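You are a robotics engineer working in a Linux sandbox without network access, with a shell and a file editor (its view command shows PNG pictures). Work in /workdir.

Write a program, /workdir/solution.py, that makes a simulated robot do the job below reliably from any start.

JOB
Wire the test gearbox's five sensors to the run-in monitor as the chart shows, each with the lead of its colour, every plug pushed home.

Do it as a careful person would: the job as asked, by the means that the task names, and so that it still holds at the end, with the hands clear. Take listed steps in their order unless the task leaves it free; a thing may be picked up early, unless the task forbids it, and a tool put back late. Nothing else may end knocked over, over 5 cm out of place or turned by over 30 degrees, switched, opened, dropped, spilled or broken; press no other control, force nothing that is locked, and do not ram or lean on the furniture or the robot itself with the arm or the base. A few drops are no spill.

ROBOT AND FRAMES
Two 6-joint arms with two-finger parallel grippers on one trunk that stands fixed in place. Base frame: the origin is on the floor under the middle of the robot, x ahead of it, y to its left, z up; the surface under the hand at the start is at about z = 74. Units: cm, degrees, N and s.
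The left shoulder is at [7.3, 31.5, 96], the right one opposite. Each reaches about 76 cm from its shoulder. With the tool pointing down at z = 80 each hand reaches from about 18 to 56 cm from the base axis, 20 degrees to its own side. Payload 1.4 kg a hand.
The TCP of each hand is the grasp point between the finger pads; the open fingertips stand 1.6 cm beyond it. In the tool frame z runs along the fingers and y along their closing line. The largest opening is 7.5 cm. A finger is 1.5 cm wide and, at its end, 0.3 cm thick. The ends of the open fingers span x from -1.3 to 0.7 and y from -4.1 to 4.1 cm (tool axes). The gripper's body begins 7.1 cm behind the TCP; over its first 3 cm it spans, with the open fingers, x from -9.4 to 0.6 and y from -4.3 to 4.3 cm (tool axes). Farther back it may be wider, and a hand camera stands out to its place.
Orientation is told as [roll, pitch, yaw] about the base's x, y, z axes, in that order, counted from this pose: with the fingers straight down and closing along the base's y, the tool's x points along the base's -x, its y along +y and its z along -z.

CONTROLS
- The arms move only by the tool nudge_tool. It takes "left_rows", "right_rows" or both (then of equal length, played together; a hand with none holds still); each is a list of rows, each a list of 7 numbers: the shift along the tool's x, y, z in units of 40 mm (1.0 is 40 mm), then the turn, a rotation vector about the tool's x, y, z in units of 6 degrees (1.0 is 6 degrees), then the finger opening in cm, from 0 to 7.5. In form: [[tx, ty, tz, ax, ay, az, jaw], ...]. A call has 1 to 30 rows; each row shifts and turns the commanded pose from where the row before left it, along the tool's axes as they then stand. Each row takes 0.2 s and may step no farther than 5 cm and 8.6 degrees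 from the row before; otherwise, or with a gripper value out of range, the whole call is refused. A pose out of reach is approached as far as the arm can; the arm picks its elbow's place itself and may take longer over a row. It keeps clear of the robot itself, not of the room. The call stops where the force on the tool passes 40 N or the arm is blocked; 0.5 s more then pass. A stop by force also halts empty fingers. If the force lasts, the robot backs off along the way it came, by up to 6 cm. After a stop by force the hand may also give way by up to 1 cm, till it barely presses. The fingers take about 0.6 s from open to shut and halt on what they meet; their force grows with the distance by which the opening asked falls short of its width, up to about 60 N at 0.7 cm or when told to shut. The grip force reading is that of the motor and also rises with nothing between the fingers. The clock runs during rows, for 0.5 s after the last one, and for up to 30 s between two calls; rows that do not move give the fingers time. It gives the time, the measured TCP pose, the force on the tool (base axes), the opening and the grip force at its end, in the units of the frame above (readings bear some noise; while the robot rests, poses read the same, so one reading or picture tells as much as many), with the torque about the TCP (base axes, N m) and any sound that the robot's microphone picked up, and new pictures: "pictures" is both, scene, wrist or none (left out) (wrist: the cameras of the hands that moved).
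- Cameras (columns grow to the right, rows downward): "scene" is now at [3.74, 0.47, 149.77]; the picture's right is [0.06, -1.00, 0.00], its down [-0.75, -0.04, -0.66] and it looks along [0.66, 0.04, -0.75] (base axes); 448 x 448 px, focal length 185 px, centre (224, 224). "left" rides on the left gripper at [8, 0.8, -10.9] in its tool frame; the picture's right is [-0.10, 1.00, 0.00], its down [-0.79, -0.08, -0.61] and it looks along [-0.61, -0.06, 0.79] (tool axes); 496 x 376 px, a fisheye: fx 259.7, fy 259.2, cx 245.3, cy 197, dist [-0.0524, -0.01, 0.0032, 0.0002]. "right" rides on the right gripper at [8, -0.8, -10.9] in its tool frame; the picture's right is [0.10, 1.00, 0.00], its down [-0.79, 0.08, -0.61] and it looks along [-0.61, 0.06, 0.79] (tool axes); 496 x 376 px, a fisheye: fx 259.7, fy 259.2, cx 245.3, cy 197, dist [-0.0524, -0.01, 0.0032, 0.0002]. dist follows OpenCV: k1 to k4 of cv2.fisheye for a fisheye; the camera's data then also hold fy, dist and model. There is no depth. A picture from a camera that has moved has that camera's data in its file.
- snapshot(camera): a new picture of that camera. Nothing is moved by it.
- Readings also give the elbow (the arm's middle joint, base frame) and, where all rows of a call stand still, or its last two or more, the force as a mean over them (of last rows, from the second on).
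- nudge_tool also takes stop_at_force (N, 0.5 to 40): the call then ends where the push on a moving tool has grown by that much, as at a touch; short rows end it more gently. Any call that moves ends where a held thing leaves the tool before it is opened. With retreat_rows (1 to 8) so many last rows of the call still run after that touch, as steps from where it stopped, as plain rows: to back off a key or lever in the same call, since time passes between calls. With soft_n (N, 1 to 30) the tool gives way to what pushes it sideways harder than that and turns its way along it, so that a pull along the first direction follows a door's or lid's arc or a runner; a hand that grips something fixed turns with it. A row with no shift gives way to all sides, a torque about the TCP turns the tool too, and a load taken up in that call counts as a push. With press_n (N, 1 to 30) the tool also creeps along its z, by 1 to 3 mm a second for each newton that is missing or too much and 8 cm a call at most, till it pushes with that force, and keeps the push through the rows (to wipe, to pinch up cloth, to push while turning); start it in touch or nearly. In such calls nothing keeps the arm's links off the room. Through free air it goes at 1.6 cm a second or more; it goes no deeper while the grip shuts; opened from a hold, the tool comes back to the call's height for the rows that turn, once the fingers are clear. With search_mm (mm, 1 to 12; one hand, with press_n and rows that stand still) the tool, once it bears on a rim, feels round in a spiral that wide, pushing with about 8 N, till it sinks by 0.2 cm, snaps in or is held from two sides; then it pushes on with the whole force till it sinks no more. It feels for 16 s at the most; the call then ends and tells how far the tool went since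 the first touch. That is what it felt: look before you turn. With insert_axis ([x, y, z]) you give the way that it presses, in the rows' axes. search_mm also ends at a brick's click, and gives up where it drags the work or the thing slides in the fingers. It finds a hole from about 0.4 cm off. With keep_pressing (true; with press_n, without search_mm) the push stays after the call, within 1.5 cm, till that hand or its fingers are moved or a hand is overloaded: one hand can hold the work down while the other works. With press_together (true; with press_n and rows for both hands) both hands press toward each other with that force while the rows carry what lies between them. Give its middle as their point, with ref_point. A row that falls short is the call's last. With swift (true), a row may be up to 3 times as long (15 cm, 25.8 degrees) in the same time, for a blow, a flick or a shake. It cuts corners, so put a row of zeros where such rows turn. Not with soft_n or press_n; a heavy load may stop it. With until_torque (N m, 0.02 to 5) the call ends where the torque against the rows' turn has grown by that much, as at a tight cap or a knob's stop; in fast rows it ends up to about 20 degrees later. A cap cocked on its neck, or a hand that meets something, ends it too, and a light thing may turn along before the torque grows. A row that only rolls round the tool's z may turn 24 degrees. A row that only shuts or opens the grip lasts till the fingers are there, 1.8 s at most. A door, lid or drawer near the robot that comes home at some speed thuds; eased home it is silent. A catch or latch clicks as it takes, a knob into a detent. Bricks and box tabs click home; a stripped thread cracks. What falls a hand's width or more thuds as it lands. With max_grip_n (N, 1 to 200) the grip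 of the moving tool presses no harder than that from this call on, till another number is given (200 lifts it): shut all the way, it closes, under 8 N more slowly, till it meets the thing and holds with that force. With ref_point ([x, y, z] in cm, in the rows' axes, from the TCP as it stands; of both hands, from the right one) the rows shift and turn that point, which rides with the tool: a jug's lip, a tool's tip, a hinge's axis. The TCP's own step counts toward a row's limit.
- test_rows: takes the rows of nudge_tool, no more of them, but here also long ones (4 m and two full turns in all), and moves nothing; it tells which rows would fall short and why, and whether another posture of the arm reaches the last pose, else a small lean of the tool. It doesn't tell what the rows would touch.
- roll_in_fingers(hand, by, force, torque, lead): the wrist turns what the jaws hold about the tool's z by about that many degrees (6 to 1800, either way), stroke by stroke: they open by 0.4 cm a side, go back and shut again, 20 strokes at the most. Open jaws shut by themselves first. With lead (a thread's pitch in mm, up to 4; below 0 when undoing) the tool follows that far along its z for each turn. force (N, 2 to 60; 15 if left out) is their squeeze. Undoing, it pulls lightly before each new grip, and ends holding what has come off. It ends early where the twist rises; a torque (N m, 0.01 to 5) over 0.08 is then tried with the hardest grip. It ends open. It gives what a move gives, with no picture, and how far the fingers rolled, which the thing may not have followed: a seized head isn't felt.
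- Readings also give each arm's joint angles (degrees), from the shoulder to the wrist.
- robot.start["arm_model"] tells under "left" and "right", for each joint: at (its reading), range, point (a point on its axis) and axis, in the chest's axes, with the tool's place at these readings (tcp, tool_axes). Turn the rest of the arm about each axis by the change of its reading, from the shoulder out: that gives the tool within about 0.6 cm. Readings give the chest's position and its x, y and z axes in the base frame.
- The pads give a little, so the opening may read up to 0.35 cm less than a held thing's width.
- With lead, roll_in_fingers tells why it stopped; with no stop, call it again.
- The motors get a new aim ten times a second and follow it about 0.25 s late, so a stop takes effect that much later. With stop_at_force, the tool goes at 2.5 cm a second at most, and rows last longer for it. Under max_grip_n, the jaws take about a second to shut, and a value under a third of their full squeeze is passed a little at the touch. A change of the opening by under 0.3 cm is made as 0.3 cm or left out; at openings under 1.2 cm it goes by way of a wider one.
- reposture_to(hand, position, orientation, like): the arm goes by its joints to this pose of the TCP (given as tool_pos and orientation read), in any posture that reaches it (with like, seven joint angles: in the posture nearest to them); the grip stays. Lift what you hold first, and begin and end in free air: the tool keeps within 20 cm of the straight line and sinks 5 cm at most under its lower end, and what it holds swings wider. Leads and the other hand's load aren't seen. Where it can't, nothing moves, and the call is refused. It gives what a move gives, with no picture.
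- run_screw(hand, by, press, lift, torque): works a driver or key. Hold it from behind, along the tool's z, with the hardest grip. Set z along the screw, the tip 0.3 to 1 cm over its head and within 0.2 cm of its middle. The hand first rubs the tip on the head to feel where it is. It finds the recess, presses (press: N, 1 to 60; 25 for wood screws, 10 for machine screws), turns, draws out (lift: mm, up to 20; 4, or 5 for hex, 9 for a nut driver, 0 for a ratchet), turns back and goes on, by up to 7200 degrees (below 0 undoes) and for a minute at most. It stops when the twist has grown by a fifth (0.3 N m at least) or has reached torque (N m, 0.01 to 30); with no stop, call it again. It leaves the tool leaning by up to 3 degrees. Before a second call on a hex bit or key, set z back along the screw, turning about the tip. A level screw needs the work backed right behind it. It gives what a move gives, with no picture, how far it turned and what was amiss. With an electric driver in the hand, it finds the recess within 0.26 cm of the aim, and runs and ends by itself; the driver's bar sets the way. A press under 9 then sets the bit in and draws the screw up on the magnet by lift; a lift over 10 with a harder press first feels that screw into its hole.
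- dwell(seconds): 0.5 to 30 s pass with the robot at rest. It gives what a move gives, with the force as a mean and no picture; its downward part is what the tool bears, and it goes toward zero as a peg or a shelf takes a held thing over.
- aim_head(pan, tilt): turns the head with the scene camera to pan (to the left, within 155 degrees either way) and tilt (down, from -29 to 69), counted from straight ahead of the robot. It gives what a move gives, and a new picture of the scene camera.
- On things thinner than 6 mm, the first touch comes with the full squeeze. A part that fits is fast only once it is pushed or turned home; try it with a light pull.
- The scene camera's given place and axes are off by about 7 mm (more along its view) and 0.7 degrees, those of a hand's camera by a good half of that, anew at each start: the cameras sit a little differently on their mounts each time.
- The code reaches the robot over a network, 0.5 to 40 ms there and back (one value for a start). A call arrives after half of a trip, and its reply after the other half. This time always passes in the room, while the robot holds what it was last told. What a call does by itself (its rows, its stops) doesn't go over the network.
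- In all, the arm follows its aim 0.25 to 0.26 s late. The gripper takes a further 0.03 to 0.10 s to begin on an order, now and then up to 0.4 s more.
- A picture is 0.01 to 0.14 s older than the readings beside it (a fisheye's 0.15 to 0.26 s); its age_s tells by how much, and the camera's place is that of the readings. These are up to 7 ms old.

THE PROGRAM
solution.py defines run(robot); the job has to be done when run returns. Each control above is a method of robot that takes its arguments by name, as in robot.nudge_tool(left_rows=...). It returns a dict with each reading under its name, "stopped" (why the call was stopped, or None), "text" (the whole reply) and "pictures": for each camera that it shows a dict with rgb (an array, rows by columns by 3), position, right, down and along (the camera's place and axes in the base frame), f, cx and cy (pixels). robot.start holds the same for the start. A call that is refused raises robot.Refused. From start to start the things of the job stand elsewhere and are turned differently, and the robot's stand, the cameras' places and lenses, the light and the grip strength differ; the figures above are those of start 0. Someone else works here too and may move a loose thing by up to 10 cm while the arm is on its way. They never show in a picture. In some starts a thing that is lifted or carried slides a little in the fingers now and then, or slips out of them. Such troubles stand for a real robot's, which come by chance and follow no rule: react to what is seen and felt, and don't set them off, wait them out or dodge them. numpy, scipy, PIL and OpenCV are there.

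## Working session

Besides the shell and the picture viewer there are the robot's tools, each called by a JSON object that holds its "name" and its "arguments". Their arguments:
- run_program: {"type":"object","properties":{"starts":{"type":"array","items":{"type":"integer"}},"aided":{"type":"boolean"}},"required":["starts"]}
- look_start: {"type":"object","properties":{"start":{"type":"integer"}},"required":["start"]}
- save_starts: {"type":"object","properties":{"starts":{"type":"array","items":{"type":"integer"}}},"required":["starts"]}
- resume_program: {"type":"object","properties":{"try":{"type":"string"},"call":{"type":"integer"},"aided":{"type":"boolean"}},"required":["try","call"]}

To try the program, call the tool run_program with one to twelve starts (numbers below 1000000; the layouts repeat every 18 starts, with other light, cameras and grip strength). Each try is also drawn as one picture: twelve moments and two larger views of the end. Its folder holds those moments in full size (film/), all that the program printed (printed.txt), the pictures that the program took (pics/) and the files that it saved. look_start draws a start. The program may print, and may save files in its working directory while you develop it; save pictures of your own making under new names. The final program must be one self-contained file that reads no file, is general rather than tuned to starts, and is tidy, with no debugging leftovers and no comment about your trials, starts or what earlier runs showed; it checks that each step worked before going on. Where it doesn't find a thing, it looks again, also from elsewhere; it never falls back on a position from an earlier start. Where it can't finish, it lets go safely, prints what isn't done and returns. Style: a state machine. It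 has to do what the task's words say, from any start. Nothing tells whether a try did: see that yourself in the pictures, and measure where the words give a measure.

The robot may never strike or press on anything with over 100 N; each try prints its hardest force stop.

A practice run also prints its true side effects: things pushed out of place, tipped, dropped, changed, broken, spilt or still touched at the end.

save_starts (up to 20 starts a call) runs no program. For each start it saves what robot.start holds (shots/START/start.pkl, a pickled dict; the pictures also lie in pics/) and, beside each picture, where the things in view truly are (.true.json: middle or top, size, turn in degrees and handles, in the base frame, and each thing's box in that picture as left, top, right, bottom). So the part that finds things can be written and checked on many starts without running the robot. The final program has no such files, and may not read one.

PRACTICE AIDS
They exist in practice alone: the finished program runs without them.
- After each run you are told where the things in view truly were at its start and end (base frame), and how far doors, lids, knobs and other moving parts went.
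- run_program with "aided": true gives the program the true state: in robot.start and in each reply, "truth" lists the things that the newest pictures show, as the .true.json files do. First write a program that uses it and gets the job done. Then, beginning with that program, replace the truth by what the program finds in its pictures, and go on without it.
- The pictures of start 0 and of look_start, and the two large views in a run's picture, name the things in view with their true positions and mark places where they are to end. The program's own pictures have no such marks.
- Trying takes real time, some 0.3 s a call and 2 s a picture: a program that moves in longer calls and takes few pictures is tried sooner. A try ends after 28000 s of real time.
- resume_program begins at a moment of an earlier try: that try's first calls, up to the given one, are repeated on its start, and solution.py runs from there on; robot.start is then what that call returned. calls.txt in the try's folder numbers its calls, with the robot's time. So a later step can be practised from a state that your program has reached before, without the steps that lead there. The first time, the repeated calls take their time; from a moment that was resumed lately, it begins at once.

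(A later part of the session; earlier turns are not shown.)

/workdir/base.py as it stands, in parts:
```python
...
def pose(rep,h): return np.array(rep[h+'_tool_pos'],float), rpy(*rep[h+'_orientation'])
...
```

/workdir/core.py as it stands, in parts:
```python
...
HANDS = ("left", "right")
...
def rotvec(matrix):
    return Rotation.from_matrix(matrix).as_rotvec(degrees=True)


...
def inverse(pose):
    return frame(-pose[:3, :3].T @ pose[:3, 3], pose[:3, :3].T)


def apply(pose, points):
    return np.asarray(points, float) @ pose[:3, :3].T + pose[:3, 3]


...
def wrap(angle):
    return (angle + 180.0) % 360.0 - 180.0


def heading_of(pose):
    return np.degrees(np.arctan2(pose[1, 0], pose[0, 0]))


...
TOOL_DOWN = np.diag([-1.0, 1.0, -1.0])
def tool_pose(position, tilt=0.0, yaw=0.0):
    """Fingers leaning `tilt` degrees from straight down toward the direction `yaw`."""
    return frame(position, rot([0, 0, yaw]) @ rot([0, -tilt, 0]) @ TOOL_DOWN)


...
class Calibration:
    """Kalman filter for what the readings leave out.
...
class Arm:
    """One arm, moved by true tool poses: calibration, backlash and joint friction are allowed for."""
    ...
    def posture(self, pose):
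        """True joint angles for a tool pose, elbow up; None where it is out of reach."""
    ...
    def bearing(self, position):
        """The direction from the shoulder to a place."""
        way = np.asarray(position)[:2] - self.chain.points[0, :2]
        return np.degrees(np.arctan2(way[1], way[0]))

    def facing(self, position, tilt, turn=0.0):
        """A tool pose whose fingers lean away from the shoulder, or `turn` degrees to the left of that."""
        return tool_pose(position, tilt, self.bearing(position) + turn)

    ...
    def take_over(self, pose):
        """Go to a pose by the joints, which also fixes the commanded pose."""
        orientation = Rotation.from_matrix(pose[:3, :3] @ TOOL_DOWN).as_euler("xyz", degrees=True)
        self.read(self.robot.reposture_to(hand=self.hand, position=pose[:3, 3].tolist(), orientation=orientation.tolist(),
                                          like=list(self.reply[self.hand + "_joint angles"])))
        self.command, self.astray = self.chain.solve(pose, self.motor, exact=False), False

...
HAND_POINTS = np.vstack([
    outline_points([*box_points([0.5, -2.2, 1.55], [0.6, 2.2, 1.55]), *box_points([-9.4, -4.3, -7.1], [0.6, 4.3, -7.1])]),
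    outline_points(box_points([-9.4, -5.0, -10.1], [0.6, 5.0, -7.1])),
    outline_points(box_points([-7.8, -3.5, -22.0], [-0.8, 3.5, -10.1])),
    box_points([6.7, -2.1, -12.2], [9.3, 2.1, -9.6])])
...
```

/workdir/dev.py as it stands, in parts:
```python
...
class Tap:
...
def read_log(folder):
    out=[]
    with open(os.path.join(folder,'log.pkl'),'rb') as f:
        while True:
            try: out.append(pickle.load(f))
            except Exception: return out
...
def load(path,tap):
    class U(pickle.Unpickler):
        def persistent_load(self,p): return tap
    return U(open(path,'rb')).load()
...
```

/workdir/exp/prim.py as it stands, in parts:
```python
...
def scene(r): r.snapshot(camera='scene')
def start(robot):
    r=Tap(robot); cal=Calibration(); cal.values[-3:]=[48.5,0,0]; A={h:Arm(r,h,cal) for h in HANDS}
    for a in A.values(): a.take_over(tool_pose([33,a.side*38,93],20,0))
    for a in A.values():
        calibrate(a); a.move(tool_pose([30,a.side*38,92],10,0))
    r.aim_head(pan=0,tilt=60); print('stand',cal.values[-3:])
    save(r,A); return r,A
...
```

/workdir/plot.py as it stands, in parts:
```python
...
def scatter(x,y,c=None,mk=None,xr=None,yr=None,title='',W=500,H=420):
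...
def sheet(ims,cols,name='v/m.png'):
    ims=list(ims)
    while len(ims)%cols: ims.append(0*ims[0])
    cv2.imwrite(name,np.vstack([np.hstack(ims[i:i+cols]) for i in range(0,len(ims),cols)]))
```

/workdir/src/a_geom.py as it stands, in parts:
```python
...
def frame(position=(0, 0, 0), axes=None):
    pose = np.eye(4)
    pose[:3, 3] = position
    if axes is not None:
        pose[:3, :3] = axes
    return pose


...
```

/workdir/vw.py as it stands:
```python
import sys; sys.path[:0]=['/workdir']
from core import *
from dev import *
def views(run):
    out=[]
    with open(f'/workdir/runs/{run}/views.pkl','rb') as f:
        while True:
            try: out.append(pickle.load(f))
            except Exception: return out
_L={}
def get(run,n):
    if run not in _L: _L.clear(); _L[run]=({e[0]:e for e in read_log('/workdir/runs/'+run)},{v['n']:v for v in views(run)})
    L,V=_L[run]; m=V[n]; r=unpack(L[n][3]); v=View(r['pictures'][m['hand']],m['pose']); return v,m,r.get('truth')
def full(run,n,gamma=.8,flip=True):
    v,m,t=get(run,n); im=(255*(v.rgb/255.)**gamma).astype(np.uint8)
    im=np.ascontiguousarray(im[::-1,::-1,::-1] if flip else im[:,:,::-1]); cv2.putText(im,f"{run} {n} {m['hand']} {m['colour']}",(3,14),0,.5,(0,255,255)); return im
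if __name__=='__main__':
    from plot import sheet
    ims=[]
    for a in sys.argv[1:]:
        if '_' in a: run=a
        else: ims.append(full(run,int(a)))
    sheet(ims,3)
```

View /workdir/v/m.png

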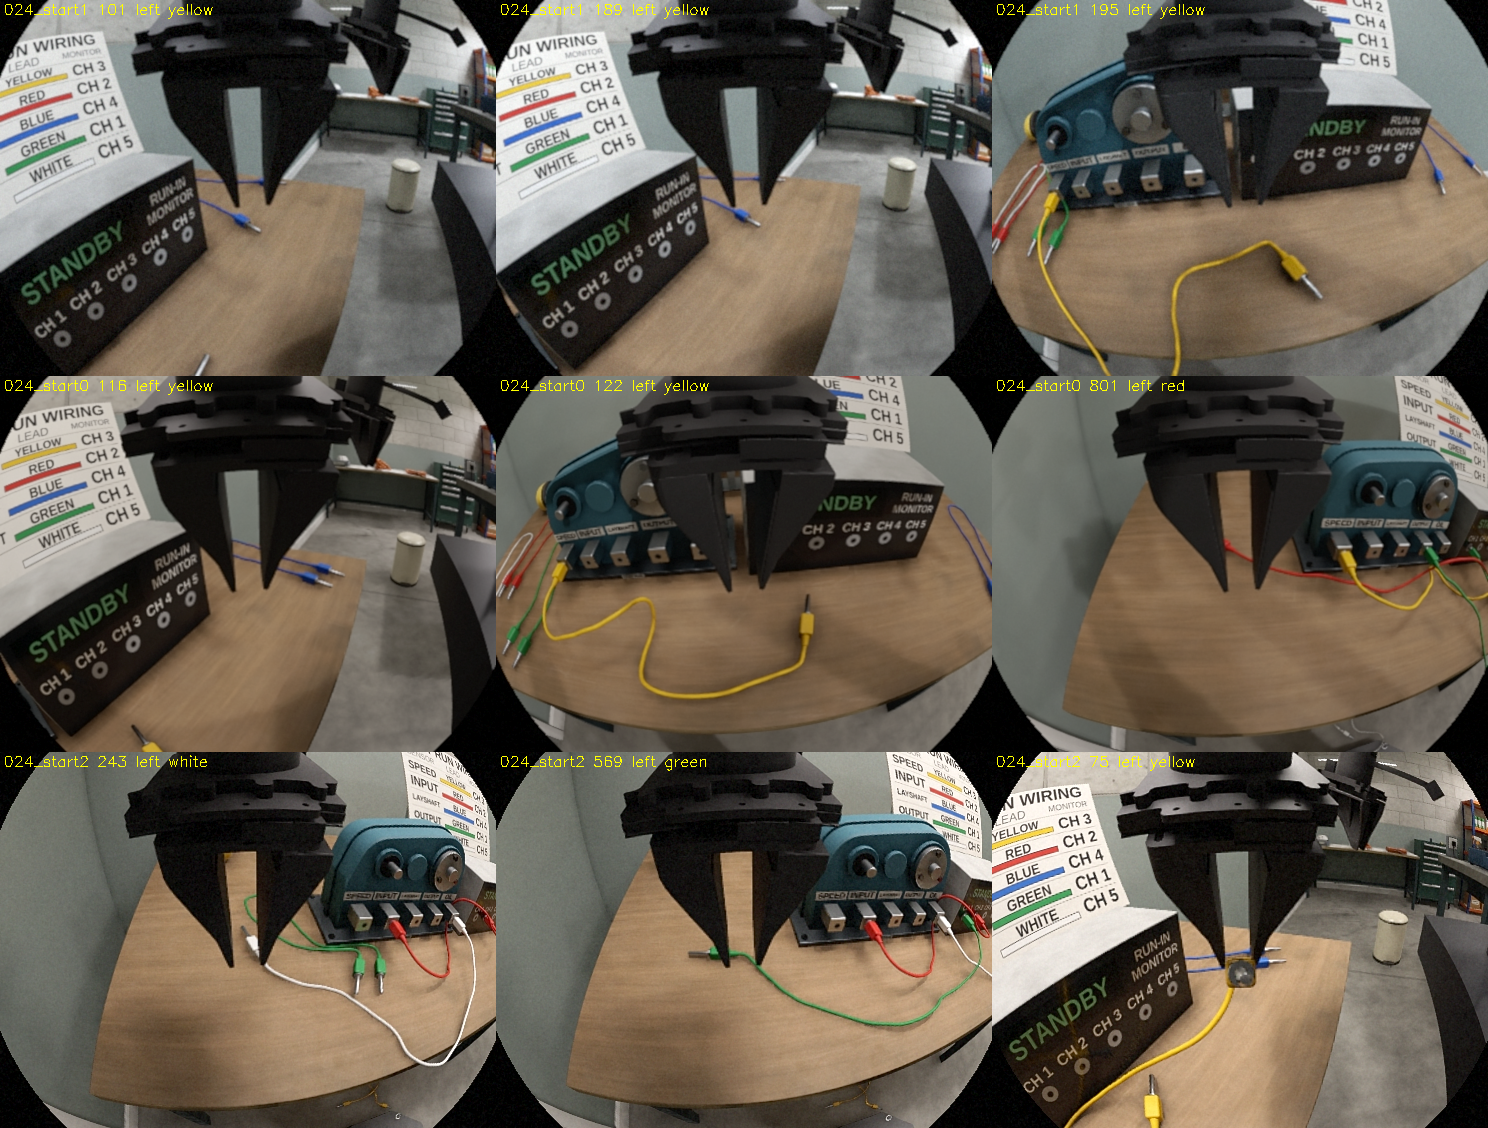

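```bash
cd /workdir; cat > exp/e15.py <<'E'
from core import *
from dev import *
def go(robot):
    r=Tap(robot); cal=Calibration(); arms=[Arm(r,h,cal) for h in HANDS]
    out=open('dev.txt','w'); data=[]
    home={}
    for a in arms:
        home[a.hand]=a.facing([27.0,a.side*44.0,96.0],20.0); a.take_over(home[a.hand])
    a=arms[0]
    def test(a,poses):
        last=home[a.hand]; rows=[]
        for p in poses:
            s=inverse(last)@p; rows.append([float(v) for v in (*(s[:3,3]/4),*(rotvec(s[:3,:3])/6),3.0)]); last=p
        try: rep=r.test_rows(**{a.hand+'_rows':rows})
        except r.Refused as e: print('refused',e,file=out); return None
        return rep
    for x,z,yaw in ((33,83,0),(33,76,0),(30,83,0),(36,83,40),(33,83,-40),(33,83,80)):
        ps=[tool_pose([x,y,z],45,yaw) for y in np.arange(52,-21,-4.)]
        rep=test(a,ps)
        if rep: print(x,z,yaw,{k:v for k,v in rep.items() if k!='truth'},file=out)
E
cat > solution.py <<'E'
import sys
sys.path[:0]=['/workdir','/workdir/exp']
from e15 import go
def run(robot): go(robot)
E
```

```text
(no output)
```

{"name": "run_program", "arguments": {"starts": [0], "aided": true}}

```text
start 0: the program ran to its end; ended at 3 s after 8 calls; force stops 0; side effects: none; picture: runs/025_start0/film.png
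truly, at the start (base frame, cm): yellow lead middle [55.6, -32.2, 74.3]; yellow plug middle [37.6, -28.8, 74.7], turned -81.0 degrees; yellow plug middle [38.4, -33.5, 74.7], turned -81.0 degrees; red lead middle [65.4, 47.9, 74.3]; red plug middle [47.8, 51.6, 74.7], turned -94.0 degrees; red plug middle [47.4, 46.8, 74.7], turned -94.0 degrees; blue lead middle [52.2, -49.5, 74.3]; blue plug middle [35.9, -41.8, 74.7], turned -108.0 degrees; blue plug middle [34.4, -46.4, 74.7], turned -108.0 degrees; green lead middle [52.2, 36.1, 74.3]; green plug middle [35.5, 40.1, 74.7], turned -109.0 degrees; green plug middle [33.9, 35.6, 74.7], turned -109.0 degrees; white lead middle [54.3, 56.7, 74.3]; white plug middle [36.5, 59.9, 74.7], turned -92.0 degrees; white plug middle [36.3, 55.1, 74.7], turned -92.0 degrees
truly, at the end (base frame, cm): yellow lead middle [55.6, -32.2, 74.3]; yellow plug middle [37.6, -28.8, 74.7], turned -81.0 degrees; yellow plug middle [38.4, -33.5, 74.7], turned -81.0 degrees; red lead middle [65.4, 47.9, 74.3]; red plug middle [47.8, 51.6, 74.7], turned -94.0 degrees; red plug middle [47.4, 46.8, 74.7], turned -94.0 degrees; blue lead middle [52.2, -49.5, 74.3]; blue plug middle [35.9, -41.8, 74.7], turned -108.0 degrees; blue plug middle [34.4, -46.4, 74.7], turned -108.0 degrees; green lead middle [52.2, 36.1, 74.3]; green plug middle [35.5, 40.1, 74.7], turned -109.0 degrees; green plug middle [33.9, 35.6, 74.7], turned -109.0 degrees; white lead middle [54.3, 56.7, 74.3]; white plug middle [36.5, 59.9, 74.7], turned -92.0 degrees; white plug middle [36.3, 55.1, 74.7], turned -92.0 degrees
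```

```bash
cd /workdir; cat runs/$(ls runs | tail -1)/dev.txt | cut -c1-2500
```

```text
33 83 0 {'stopped': None, 'text': 'every row is in reach', 'every row is in reach': '', 'pictures': {}}
33 76 0 {'stopped': None, 'text': 'every row is in reach', 'every row is in reach': '', 'pictures': {}}
30 83 0 {'stopped': None, 'text': "left hand would fall short: row 4, 5, 6, 7, 8, 9, 10, 11, 12, 13, 14, 15, 16, 17, 18, 19 (row 4: the arm would meet the robot's body; short by 3.7 cm and 0.0 degrees; no clear posture reaches the last pose from here; it does with the tool turned by [-7.0, 11.0, -8.0] degrees about the base axes)", 'left hand would fall short': "row 4, 5, 6, 7, 8, 9, 10, 11, 12, 13, 14, 15, 16, 17, 18, 19 (row 4: the arm would meet the robot's body; short by 3.7 cm and 0.0 degrees; no clear posture reaches the last pose from here; it does with the tool turned by [-7.0, 11.0, -8.0] degrees about the base axes)", 'pictures': {}}
36 83 40 {'stopped': None, 'text': 'left hand would fall short: row 17, 18, 19 (row 17: joint 4 at its end (1 is at the shoulder); short by 2.8 cm and 0.0 degrees; no clear posture reaches the last pose from here; it does with the tool turned by [-16.0, -14.0, -21.0] degrees about the base axes)', 'left hand would fall short': 'row 17, 18, 19 (row 17: joint 4 at its end (1 is at the shoulder); short by 2.8 cm and 0.0 degrees; no clear posture reaches the last pose from here; it does with the tool turned by [-16.0, -14.0, -21.0] degrees about the base axes)', 'pictures': {}}
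33 83 -40 {'stopped': None, 'text': 'every row is in reach', 'every row is in reach': '', 'pictures': {}}
33 83 80 {'stopped': None, 'text': 'left hand would fall short: row 9, 10, 11, 12, 13, 14, 15, 16, 17, 18, 19 (row 9: joint 6 at its end (1 is at the shoulder); short by 3.3 cm and 0.0 degrees; no clear posture reaches the last pose from here)', 'left hand would fall short': 'row 9, 10, 11, 12, 13, 14, 15, 16, 17, 18, 19 (row 9: joint 6 at its end (1 is at the shoulder); short by 3.3 cm and 0.0 degrees; no clear posture reaches the last pose from here)', 'pictures': {}}
```

```bash
cd /workdir; cat > exp/e15.py <<'E'
from core import *
from dev import *
import re
def go(robot):
    r=Tap(robot); cal=Calibration(); arms=[Arm(r,h,cal) for h in HANDS]
    out=open('dev.txt','w'); data=[]
    home={}
    for a in arms:
        home[a.hand]=a.facing([27.0,a.side*44.0,96.0],20.0); a.take_over(home[a.hand])
    def test(a,poses):
        last=home[a.hand]; rows=[]
        for p in poses:
            s=inverse(last)@p; rows.append([float(v) for v in (*(s[:3,3]/4),*(rotvec(s[:3,:3])/6),3.0)]); last=p
        try: rep=r.test_rows(**{a.hand+'_rows':rows})
        except r.Refused as e: return 'refused '+str(e)
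        return rep['text']
    a=arms[0]; t0=time.time()
    for z in (76,83):
      for turn in (-90,-60,-30,0,30,60,90):
        for y in np.arange(-16,57,8.):
            xs=np.arange(44,21,-1.)
            yaw=a.bearing([35,y])+turn
            ps=[tool_pose([x,y,z],45,yaw) for x in xs]
            ps=[p for p in ps if (q:=a.posture(p)) is not None and q[2]>15]
            if not ps: continue
            lead=[a.facing([38,y*.7+10,90],45),]
            txt=test(a,lead+ps); m=re.search(r'\(row (\d+): ([^;]*)',txt)
            k=int(m[1])-2 if m else len(ps)
            data.append((z,turn,y,ps,k,m[2] if m else txt))
            print(z,turn,y,f'{yaw:.0f}',ps[0][0,3],ps[-1][0,3],'->',ps[k][0,3] if 0<=k<len(ps) else k,data[-1][-1],a.posture(ps[k]) if 0<=k<len(ps) else '',file=out,flush=True)
    pickle.dump((data,{k:v for k,v in robot.start.items() if k not in('pictures','truth')}),open('sweep.pkl','wb')); print(time.time()-t0)
E
```

```text
(no output)
```

{"name": "run_program", "arguments": {"starts": [0], "aided": true}}

```text
start 0: the program ran to its end; ended at 9 s after 140 calls; force stops 0; side effects: none; picture: runs/026_start0/film.png
truly, at the start (base frame, cm): yellow lead middle [55.6, -32.2, 74.3]; yellow plug middle [37.6, -28.8, 74.7], turned -81.0 degrees; yellow plug middle [38.4, -33.5, 74.7], turned -81.0 degrees; red lead middle [65.4, 47.9, 74.3]; red plug middle [47.8, 51.6, 74.7], turned -94.0 degrees; red plug middle [47.4, 46.8, 74.7], turned -94.0 degrees; blue lead middle [52.2, -49.5, 74.3]; blue plug middle [35.9, -41.8, 74.7], turned -108.0 degrees; blue plug middle [34.4, -46.4, 74.7], turned -108.0 degrees; green lead middle [52.2, 36.1, 74.3]; green plug middle [35.5, 40.1, 74.7], turned -109.0 degrees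; green plug middle [33.9, 35.6, 74.7], turned -109.0 degrees; white lead middle [54.3, 56.7, 74.3]; white plug middle [36.5, 59.9, 74.7], turned -92.0 degrees; white plug middle [36.3, 55.1, 74.7], turned -92.0 degrees
truly, at the end (base frame, cm): yellow lead middle [55.6, -32.2, 74.3]; yellow plug middle [37.6, -28.8, 74.7], turned -81.0 degrees; yellow plug middle [38.4, -33.5, 74.7], turned -81.0 degrees; red lead middle [65.4, 47.9, 74.3]; red plug middle [47.8, 51.6, 74.7], turned -94.0 degrees; red plug middle [47.4, 46.8, 74.7], turned -94.0 degrees; blue lead middle [52.2, -49.5, 74.3]; blue plug middle [35.9, -41.8, 74.7], turned -108.0 degrees; blue plug middle [34.4, -46.4, 74.7], turned -108.0 degrees; green lead middle [52.2, 36.1, 74.3]; green plug middle [35.5, 40.1, 74.7], turned -109.0 degrees; green plug middle [33.9, 35.6, 74.7], turned -109.0 degrees; white lead middle [54.3, 56.7, 74.3]; white plug middle [36.5, 59.9, 74.7], turned -92.0 degrees; white plug middle [36.3, 55.1, 74.7], turned -92.0 degrees
28.319217205047607
```

```bash
cd /workdir; cat runs/$(ls runs | tail -1)/dev.txt | grep -v "every row" | cut -c1-150; cat runs/$(ls runs | tail -1)/printed.txt; grep -c "every row" runs/$(ls runs | tail -1)/dev.txt
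```

```text
76 -90 0.0 -136 44.0 22.0 -> 22.0 the arm would meet the robot's body [ 47.2   33.88 121.06  23.84  45.01 -88.27]
76 -90 8.0 -127 44.0 22.0 -> 22.0 the arm would meet the robot's body [ 35.44  25.26 137.46  19.02  45.02 -92.46]
76 -90 16.0 -116 44.0 22.0 -> 22.0 the arm would meet the robot's body [  17.44   19.44  148.51   20.29   45.6  -101.69]
76 -90 24.0 -102 44.0 22.0 -> 22.0 the arm would meet the robot's body [  -7.95   18.37  152.14   28.06   48.24 -116.76]
76 -60 -16.0 -118 42.0 22.0 -> 22.0 the arm would meet the robot's body [ 62.43  46.01 100.24   4.13  54.43 -45.65]
76 -60 -8.0 -113 44.0 22.0 -> 22.0 the arm would meet the robot's body [ 57.22  34.95 122.56  -7.07  54.39 -45.74]
76 -60 0.0 -106 44.0 22.0 -> 22.0 the arm would meet the robot's body [ 49.72  25.56 141.26 -15.86  53.99 -46.62]
76 -60 8.0 -97 44.0 22.0 -> 22.0 the arm would meet the robot's body [ 38.15  17.32 156.83 -21.37  52.68 -49.68]
76 -60 16.0 -86 44.0 22.0 -> 22.0 the arm would meet the robot's body [ 19.27  10.06 167.79 -19.6   49.58 -58.4 ]
76 -60 24.0 -72 44.0 22.0 -> 23.0 the arm would meet the robot's body [ -8.84   7.6  168.26  -5.22  45.78 -76.7 ]
76 -60 32.0 -56 44.0 22.0 -> 24.0 the arm would meet the robot's body [-34.9   11.54 161.58   7.83  45.01 -91.33]
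76 -60 40.0 -41 44.0 22.0 -> 23.0 the arm would meet the robot's body [ -56.29   16.72  153.23   17.24   45.45 -100.18]
76 -30 -16.0 -88 44.0 22.0 -> 22.0 the arm would meet the robot's body [ 67.26  41.43 113.06 -17.62  75.65 -14.82]
76 -30 -8.0 -83 44.0 22.0 -> 22.0 the arm would meet the robot's body [ 63.16  31.78 133.61 -28.71  76.35 -14.05]
76 -30 0.0 -76 44.0 22.0 -> 23.0 the arm would meet the robot's body [ 55.41  24.26 150.21 -37.59  75.62 -14.85]
76 -30 8.0 -67 44.0 22.0 -> 23.0 the arm would meet the robot's body [ 45.79  17.95 165.81 -46.72  75.06 -15.48]
76 -30 16.0 -56 44.0 25.0 -> 25.0 the arm would meet the robot's body [ 25.84  14.4  174.17 -49.48  69.35 -22.14]
76 -30 32.0 -26 44.0 27.0 -> 30.0 the arm would meet the robot's body [-19.69  13.42 169.22 -37.56  59.58 -35.95]
76 -30 40.0 -11 44.0 22.0 -> 31.0 the arm would meet the robot's body [-35.23  16.47 162.35 -33.52  59.32 -36.39]
76 0 -16.0 -58 44.0 22.0 -> 24.0 the arm would meet the robot's body [ 70.92  42.06 112.12 -18.42  99.26   9.38]
76 0 -8.0 -53 44.0 22.0 -> 25.0 the arm would meet the robot's body [ 66.17  33.12 131.11 -28.42  99.51   9.65]
76 0 0.0 -46 44.0 22.0 -> 27.0 the arm would meet the robot's body [ 57.78  26.42 146.01 -36.82  98.33   8.41]
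76 0 8.0 -37 44.0 22.0 -> 28.0 the arm would meet the robot's body [ 47.99  20.96 159.2  -44.65  97.62   7.69]
76 0 16.0 -26 44.0 26.0 -> 30.0 the arm would meet the robot's body [ 32.27  18.3  167.12 -50.24  94.6    4.62]
76 0 24.0 -12 44.0 30.0 -> 31.0 the arm would meet the robot's body [ 14.4   17.11 171.97 -54.04  91.93   1.93]
76 0 32.0 4 44.0 31.0 -> 31.0 the arm would meet the robot's body [ -4.93  16.85 173.41 -55.26  89.32  -0.68]
76 0 40.0 19 44.0 29.0 -> 31.0 the arm would meet the robot's body [-23.14  17.77 169.15 -51.84  87.11  -2.89]
76 0 48.0 32 44.0 22.0 -> 30.0 the arm would meet the robot's body [-38.93  20.02 161.97 -46.77  85.    -5.02]
76 30 -16.0 -28 44.0 22.0 -> 30.0 the arm would meet the robot's body [ 68.73  48.36  97.09  -2.51 117.61  31.54]
76 30 -8.0 -23 44.0 22.0 -> 30.0 the arm would meet the robot's body [ 65.21  38.2  117.76 -12.33 118.57  33.  ]
76 30 0.0 -16 44.0 22.0 -> 31.0 the arm would meet the robot's body [ 58.87  30.5  133.6  -20.32 118.77  33.31]
76 30 8.0 -7 44.0 22.0 -> 31.0 the arm would meet the robot's body [ 51.88  23.68 147.49 -26.58 119.82  34.98]
76 30 16.0 4 44.0 22.0 -> 31.0 the arm would meet the robot's body [ 41.8   18.4  158.31 -31.48 120.6   36.25]
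76 30 24.0 18 44.0 26.0 -> 31.0 the arm would meet the robot's body [ 27.43  15.17 165.38 -35.45 120.44  35.99]
76 30 32.0 34 44.0 28.0 -> 30.0 the arm would meet the robot's body [  9.53  13.58 169.88 -39.42 119.13  33.86]
76 30 40.0 49 44.0 27.0 -> 27.0 the arm would meet the robot's body [-12.79  13.49 173.65 -46.02 114.73  27.42]
76 30 48.0 62 44.0 22.0 -> 24.0 the arm would meet the robot's body [-36.74  16.03 170.67 -48.86 107.46  18.34]
76 30 56.0 72 44.0 22.0 -> 22.0 the arm would meet the robot's body [-53.21  20.39 159.78 -43.62 103.1   13.45]
76 60 -16.0 2 44.0 22.0 -> 31.0 the arm would meet the robot's body [ 70.56  59.04  72.17  32.31 132.49  66.35]
76 60 -8.0 7 44.0 22.0 -> 31.0 the arm would meet the robot's body [ 67.23  46.47  97.17  21.47 132.97  68.69]
76 60 0.0 14 44.0 22.0 -> 31.0 the arm would meet the robot's body [ 62.65  37.   115.68  14.34 133.48  71.49]
76 60 8.0 23 44.0 22.0 -> 31.0 the arm would meet the robot's body [ 56.12  29.42 130.18   9.55 133.95  74.55]
76 60 16.0 34 44.0 22.0 -> 29.0 the arm would meet the robot's body [ 49.97  22.17 143.39   8.68 134.71  81.84]
76 60 24.0 48 44.0 22.0 -> 27.0 the arm would meet the robot's body [ 39.25  16.03 154.18   7.37 134.95  86.58]
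76 60 32.0 64 44.0 22.0 -> 24.0 the arm would meet the robot's body [ 22.1    9.65 164.69   1.74 134.86  84.45]
76 60 40.0 79 44.0 22.0 -> 23.0 the arm would meet the robot's body [ -5.65   8.75 168.01 -12.7  132.66  67.15]
76 60 48.0 92 44.0 22.0 -> 22.0 the arm would meet the robot's body [-29.92  13.6  163.06 -21.86 128.6   52.98]
76 90 -8.0 37 44.0 26.0 -> 29.0 the arm would meet the robot's body [ 69.56  61.81  66.55  67.85 132.57 113.27]
76 90 0.0 44 44.0 28.0 -> 28.0 the arm would meet the robot's body [ 66.35  48.81  92.98  57.41 131.52 117.72]
76 90 40.0 109 44.0 22.0 -> 22.0 the arm would meet the robot's body [ -5.56  18.23 151.37  23.54 133.44 108.74]
83 -60 16.0 -86 44.0 22.0 -> 22.0 the arm would meet the robot's body [ 19.27 -16.47 161.32  13.41  49.58 -58.4 ]
83 -60 24.0 -72 44.0 22.0 -> 22.0 the arm would meet the robot's body [ -9.49 -21.42 162.8   29.89  45.67 -77.6 ]
83 -60 32.0 -56 44.0 22.0 -> 24.0 the arm would meet the robot's body [-34.91 -10.3  155.54  35.7   45.   -91.33]
83 -60 40.0 -41 44.0 22.0 -> 22.0 the arm would meet the robot's body [ -58.89   -1.86  148.7    42.87   45.84 -103.79]
83 -30 -16.0 -88 44.0 22.0 -> 22.0 the arm would meet the robot's body [ 67.26  30.72 110.77  -4.61  75.65 -14.82]
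83 -30 -8.0 -83 44.0 22.0 -> 22.0 the arm would meet the robot's body [ 63.16  17.86 131.04 -12.21  76.35 -14.05]
83 -30 0.0 -76 44.0 22.0 -> 22.0 the arm would meet the robot's body [ 57.25   4.56 148.36 -16.36  76.88 -13.47]
83 -30 8.0 -67 44.0 22.0 -> 22.0 the arm would meet the robot's body [ 47.97 -11.35 162.77 -14.77  76.55 -13.84]
83 -30 16.0 -56 44.0 22.0 -> 25.0 the arm would meet the robot's body [ 25.84 -21.53 167.98  -7.37  69.35 -22.14]
83 -30 24.0 -42 44.0 23.0 -> 27.0 the arm would meet the robot's body [  0.95 -25.55 168.85  -0.45  62.53 -31.33]
83 -30 32.0 -26 44.0 22.0 -> 30.0 the arm would meet the robot's body [-19.69 -15.83 163.42  -2.51  59.58 -35.95]
83 -30 40.0 -11 44.0 22.0 -> 31.0 the arm would meet the robot's body [-35.23  -7.5  157.53  -4.73  59.32 -36.39]
83 0 -16.0 -58 44.0 22.0 -> 24.0 the arm would meet the robot's body [ 70.92  31.41 109.89  -5.54  99.26   9.38]
83 0 -8.0 -53 44.0 22.0 -> 25.0 the arm would meet the robot's body [ 66.17  19.66 128.65 -12.51  99.51   9.65]
83 0 0.0 -46 44.0 22.0 -> 27.0 the arm would meet the robot's body [ 57.78   9.22 143.11 -16.71  98.33   8.41]
83 0 8.0 -37 44.0 22.0 -> 28.0 the arm would meet the robot's body [ 47.99  -2.01 155.5  -17.97  97.62   7.69]
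83 0 16.0 -26 44.0 22.0 -> 30.0 the arm would meet the robot's body [ 32.28 -10.51 162.62 -16.93  94.6    4.62]
83 0 24.0 -12 44.0 26.0 -> 31.0 the arm would meet the robot's body [ 14.4  -16.89 166.72 -14.8   91.93   1.93]
83 0 32.0 4 44.0 27.0 -> 32.0 the arm would meet the robot's body [ -4.65 -15.71 166.05 -15.34  89.52  -0.48]
83 0 40.0 19 44.0 24.0 -> 31.0 the arm would meet the robot's body [-23.14 -13.03 164.37 -16.27  87.11  -2.89]
83 0 48.0 32 44.0 22.0 -> 30.0 the arm would meet the robot's body [-38.93  -4.73 158.05 -18.1   85.    -5.02]
83 30 -16.0 -28 44.0 22.0 -> 30.0 the arm would meet the robot's body [ 68.73  39.36  94.5    9.08 117.61  31.54]
83 30 -8.0 -23 44.0 22.0 -> 30.0 the arm would meet the robot's body [ 65.21  27.11 115.09   1.42 118.57  33.  ]
83 30 0.0 -16 44.0 22.0 -> 31.0 the arm would meet the robot's body [ 58.87  16.86 130.63  -3.72 118.77  33.31]
83 30 8.0 -7 44.0 22.0 -> 31.0 the arm would meet the robot's body [ 51.88   6.48 143.93  -5.82 119.83  34.98]
83 30 16.0 4 44.0 22.0 -> 32.0 the arm would meet the robot's body [ 40.11  -1.58 152.56  -6.54 119.63  34.66]
83 30 24.0 18 44.0 22.0 -> 31.0 the arm would meet the robot's body [ 27.43 -10.92 160.19  -4.18 120.44  35.99]
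83 30 32.0 34 44.0 22.0 -> 30.0 the arm would meet the robot's body [  9.53 -16.47 164.07  -3.55 119.13  33.86]
83 30 40.0 49 44.0 22.0 -> 28.0 the arm would meet the robot's body [-12.03 -17.88 165.52  -6.24 115.2   28.07]
83 30 48.0 62 44.0 22.0 -> 25.0 the arm would meet the robot's body [-34.85 -13.38 163.65 -11.97 108.72  19.81]
83 30 56.0 72 44.0 22.0 -> 22.0 the arm would meet the robot's body [-53.21  -2.84 155.94 -16.56 103.1   13.45]
83 60 -16.0 2 44.0 22.0 -> 32.0 the arm would meet the robot's body [ 69.47  52.79  67.19  42.59 132.17  64.93]
83 60 -8.0 7 44.0 22.0 -> 31.0 the arm would meet the robot's body [ 67.23  37.9   93.82  33.4  132.97  68.69]
83 60 0.0 14 44.0 22.0 -> 31.0 the arm would meet the robot's body [ 62.65  26.65 112.27  28.1  133.48  71.49]
83 60 8.0 23 44.0 22.0 -> 31.0 the arm would meet the robot's body [ 56.12  17.03 126.45  25.67 133.95  74.55]
83 60 16.0 34 44.0 22.0 -> 30.0 the arm would meet the robot's body [ 48.24   7.93 138.06  26.55 134.51  79.42]
83 60 24.0 48 44.0 22.0 -> 28.0 the arm would meet the robot's body [ 37.48  -1.23 147.84  29.2  134.85  84.09]
83 60 32.0 64 44.0 22.0 -> 24.0 the arm would meet the robot's body [ 22.1  -13.96 158.21  31.82 134.87  84.45]
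83 60 40.0 79 44.0 22.0 -> 22.0 the arm would meet the robot's body [ -6.04 -20.79 163.1   21.4  132.55  66.64]
83 90 -8.0 37 42.0 26.0 -> 29.0 the arm would meet the robot's body [ 69.56  55.34  62.29  78.59 132.57 113.27]
83 90 0.0 44 44.0 28.0 -> 28.0 the arm would meet the robot's body [ 66.35  40.51  89.68  69.02 131.52 117.72]
28.319217205047607
47
```

```bash
cd /workdir; cat > an11.py <<'E'
import sys; sys.path[:0]=['/workdir']
from core import *
from dev import *
from plot import *
data,st=pickle.load(open('runs/026_start0/sweep.pkl','rb'))
X=[]
for z,turn,y,ps,k,why in data:
    if 'body' in why and k>0:
        p=ps[k]; X.append((wrap(heading_of(p)+180),apply(p,HAND_POINTS)[:,0].min(),z==76,p[0,3]))
X=np.array(X); sheet([scatter(X[:,0],X[:,1],X[:,2]),scatter(X[:,0],X[:,3],X[:,2])],2)
E
python an11.py
```

```text
(no output)
```

View /workdir/v/m.png

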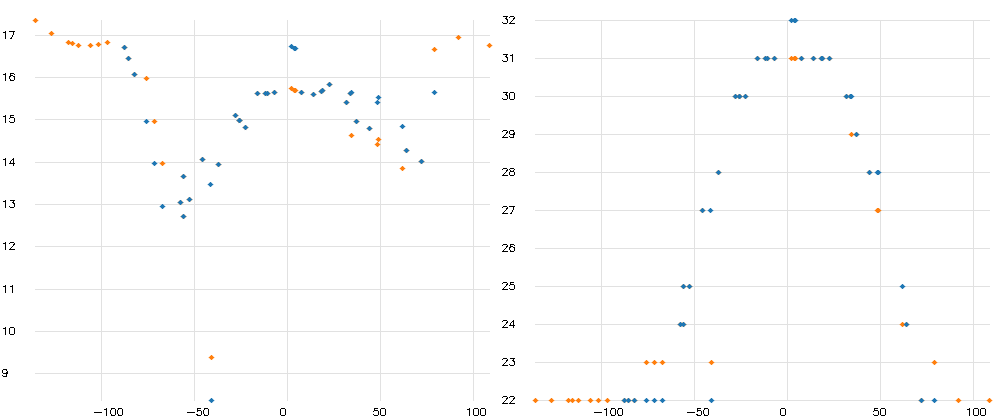

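```bash
cd /workdir; python - <<'E'
import json,glob,numpy as np
from dev import *
for s in range(18):
    P={}
    for f in glob.glob(f'shots/{s}/pics/*scene.true.json'):
        d=json.load(open(f)); d=d if isinstance(d,list) else d.get('things',d)
        for t in d:
            if t['name'].endswith('plug'): P.setdefault(t['name'][:3],[]).append((t['centre'][0],t['centre'][1],round((t['yaw']-90+360)%360-180)))
    print(s,' '.join(f"{k}:"+'/'.join(f'{x:.0f},{y:.0f}' for x,y,h in v)+f'<{v[0][2]}>' for k,v in P.items()))
L=read_log('runs/024_start3')
for n,name,kw,r in L[120:150]:
    if 'heard' in r.get('text',''): print(n,{k:v for k,v in r.items() if k not in('pictures','truth','text') and not k.startswith(('left','right','chest'))})
E
```

```text
0 yel:38,-29/38,-34<9> red:48,52/47,47<-4> blu:36,-42/34,-46<-18> gre:36,40/34,36<-19> whi:36,60/36,55<-2>
1 yel:38,-31/36,-36<-23> red:43,50/42,45<-18> blu:47,-48/48,-51<1> gre:42,34/41,29<-12> whi:35,54/34,50<-15>
2 yel:35,-20/35,-25<1> red:51,52/50,47<-11> blu:42,-41/44,-46<29> gre:44,31/42,26<-23> whi:38,57/36,53<-35>
3 yel:36,-34/38,-39<24> red:38,44/35,40<-25> blu:39,-48/40,-52<19> gre:46,37/47,32<2> whi:50,52/47,48<-20>
4 yel:39,-27/41,-31<29> red:45,55/44,50<-3> blu:39,-43/40,-47<10> gre:40,44/39,40<-7> whi:36,64/36,59<-2>
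5 yel:37,-24/37,-29<6> red:41,48/41,44<4> blu:43,-43/44,-48<12> gre:38,29/36,25<-30> whi:40,59/40,54<-1>
6 yel:36,-22/33,-26<-34> red:46,49/47,46<24> blu:48,-43/50,-47<31> gre:40,36/38,31<-26> whi:34,51/35,47<3>
7 yel:42,-31/43,-36<17> red:36,50/38,46<16> blu:39,-46/42,-50<38> gre:36,38/35,34<-7> whi:48,47/47,43<-11>
8 yel:33,-27/35,-31<26> red:49,51/49,46<2> blu:35,-38/34,-42<-22> gre:40,39/40,34<12> whi:38,55/36,51<-24>
9 yel:43,-31/46,-34<34> red:50,48/48,44<-29> blu:41,-44/42,-48<7> gre:42,34/41,30<-15> whi:42,57/40,53<-34>
10 yel:42,-23/44,-28<13> red:45,56/45,51<-8> blu:41,-40/44,-44<31> gre:41,38/42,33<-6> whi:37,60/36,55<-4>
11 yel:38,-34/39,-38<2> red:34,51/33,46<-6> blu:41,-45/39,-49<-19> gre:34,36/34,31<0> whi:48,58/48,54<-19>
12 yel:50,-32/48,-36<-33> red:38,51/37,46<-14> blu:39,-41/41,-45<24> gre:40,28/38,24<-16> whi:36,61/35,56<-4>
13 yel:36,-34/36,-39<-4> red:45,52/45,47<-5> blu:38,-48/38,-52<8> gre:44,40/44,35<-8> whi:34,58/34,53<-1>
14 yel:38,-31/37,-35<-17> red:50,48/48,44<-31> blu:47,-44/49,-48<21> gre:40,31/40,26<-5> whi:36,57/34,52<-24>
15 yel:37,-30/35,-35<-27> red:44,38/44,33<-3> blu:37,-42/38,-46<19> gre:36,28/39,24<27> whi:35,48/35,44<-1>
16 yel:39,-27/40,-31<12> red:41,53/44,49<33> blu:42,-36/42,-40<7> gre:39,33/37,28<-18> whi:34,61/33,56<-8>
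17 yel:41,-34/44,-35<50> red:34,50/34,45<-11> blu:38,-48/40,-52<12> gre:36,34/40,31<28> whi:45,58/45,53<-4>
146 {'stopped': None, 'time': 244.4, 'head pan, tilt': [-0.9, 57.0], 'heard': 'snap'}
```

```bash
cd /workdir; python - <<'E'
from vw import *
from plot import sheet
for run,n in (('024_start2',698),('024_start3',157),('024_start3',176),('024_start0',616),('024_start1',385),('024_start2',184),('024_start1',814+3)):
    v,m,t=get(run,n); L=_L if 0 else None
    import vw
    r=vw._L[run][0][n-1][3]; h=m['hand']
    turn=Rotation.from_euler("xyz",r[h+"_orientation"],degrees=True).as_matrix(); reading=frame(r[h+"_tool_pos"],turn@TOOL_DOWN)
    print(run,n,h,'read',reading[:3,3],apply(reading,HAND_POINTS)[:,0].min().round(1),'est',m['tool'][:3,3],apply(m['tool'],HAND_POINTS)[:,0].min().round(1),'cam',v.pose[:3,3],r[h+'_contact_force'],r[h+'_ft_torque'],m['stand'][:2,3])
im=cv2.imread('runs/024_start2/film/'+sorted(os.listdir('runs/024_start2/film'))[-1]); print(im.shape)
sheet([full('024_start2',698),full('024_start3',157),cv2.resize(cv2.imread('start0/pics/000_scene.png'),(496,376))],3)
E
```

```text
024_start2 698 right read [ 30.59 -26.79  83.77] 15.7 est [ 29.75 -26.95  83.28] 14.9 cam [ 16.59 -23.18  86.2 ] [0.6, -3.9, 19.0] [1.1, 3.01, 0.69] [47.08 -2.35]
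024_start3 157 left read [32.13  3.22 84.54] 16.9 est [32.76  2.64 84.33] 17.6 cam [20.04  0.39 86.71] [0.3, -0.2, 2.3] [0.02, 0.08, -0.03] [49.53 -8.11]Traceback (most recent call last):
  File "<stdin>", line 4, in <module>
  File "/workdir/vw.py", line 13, in get
    L,V=_L[run]; m=V[n]; r=unpack(L[n][3]); v=View(r['pictures'][m['hand']],m['pose']); return v,m,r.get('truth')
                   ~^^^
KeyError: 176
```

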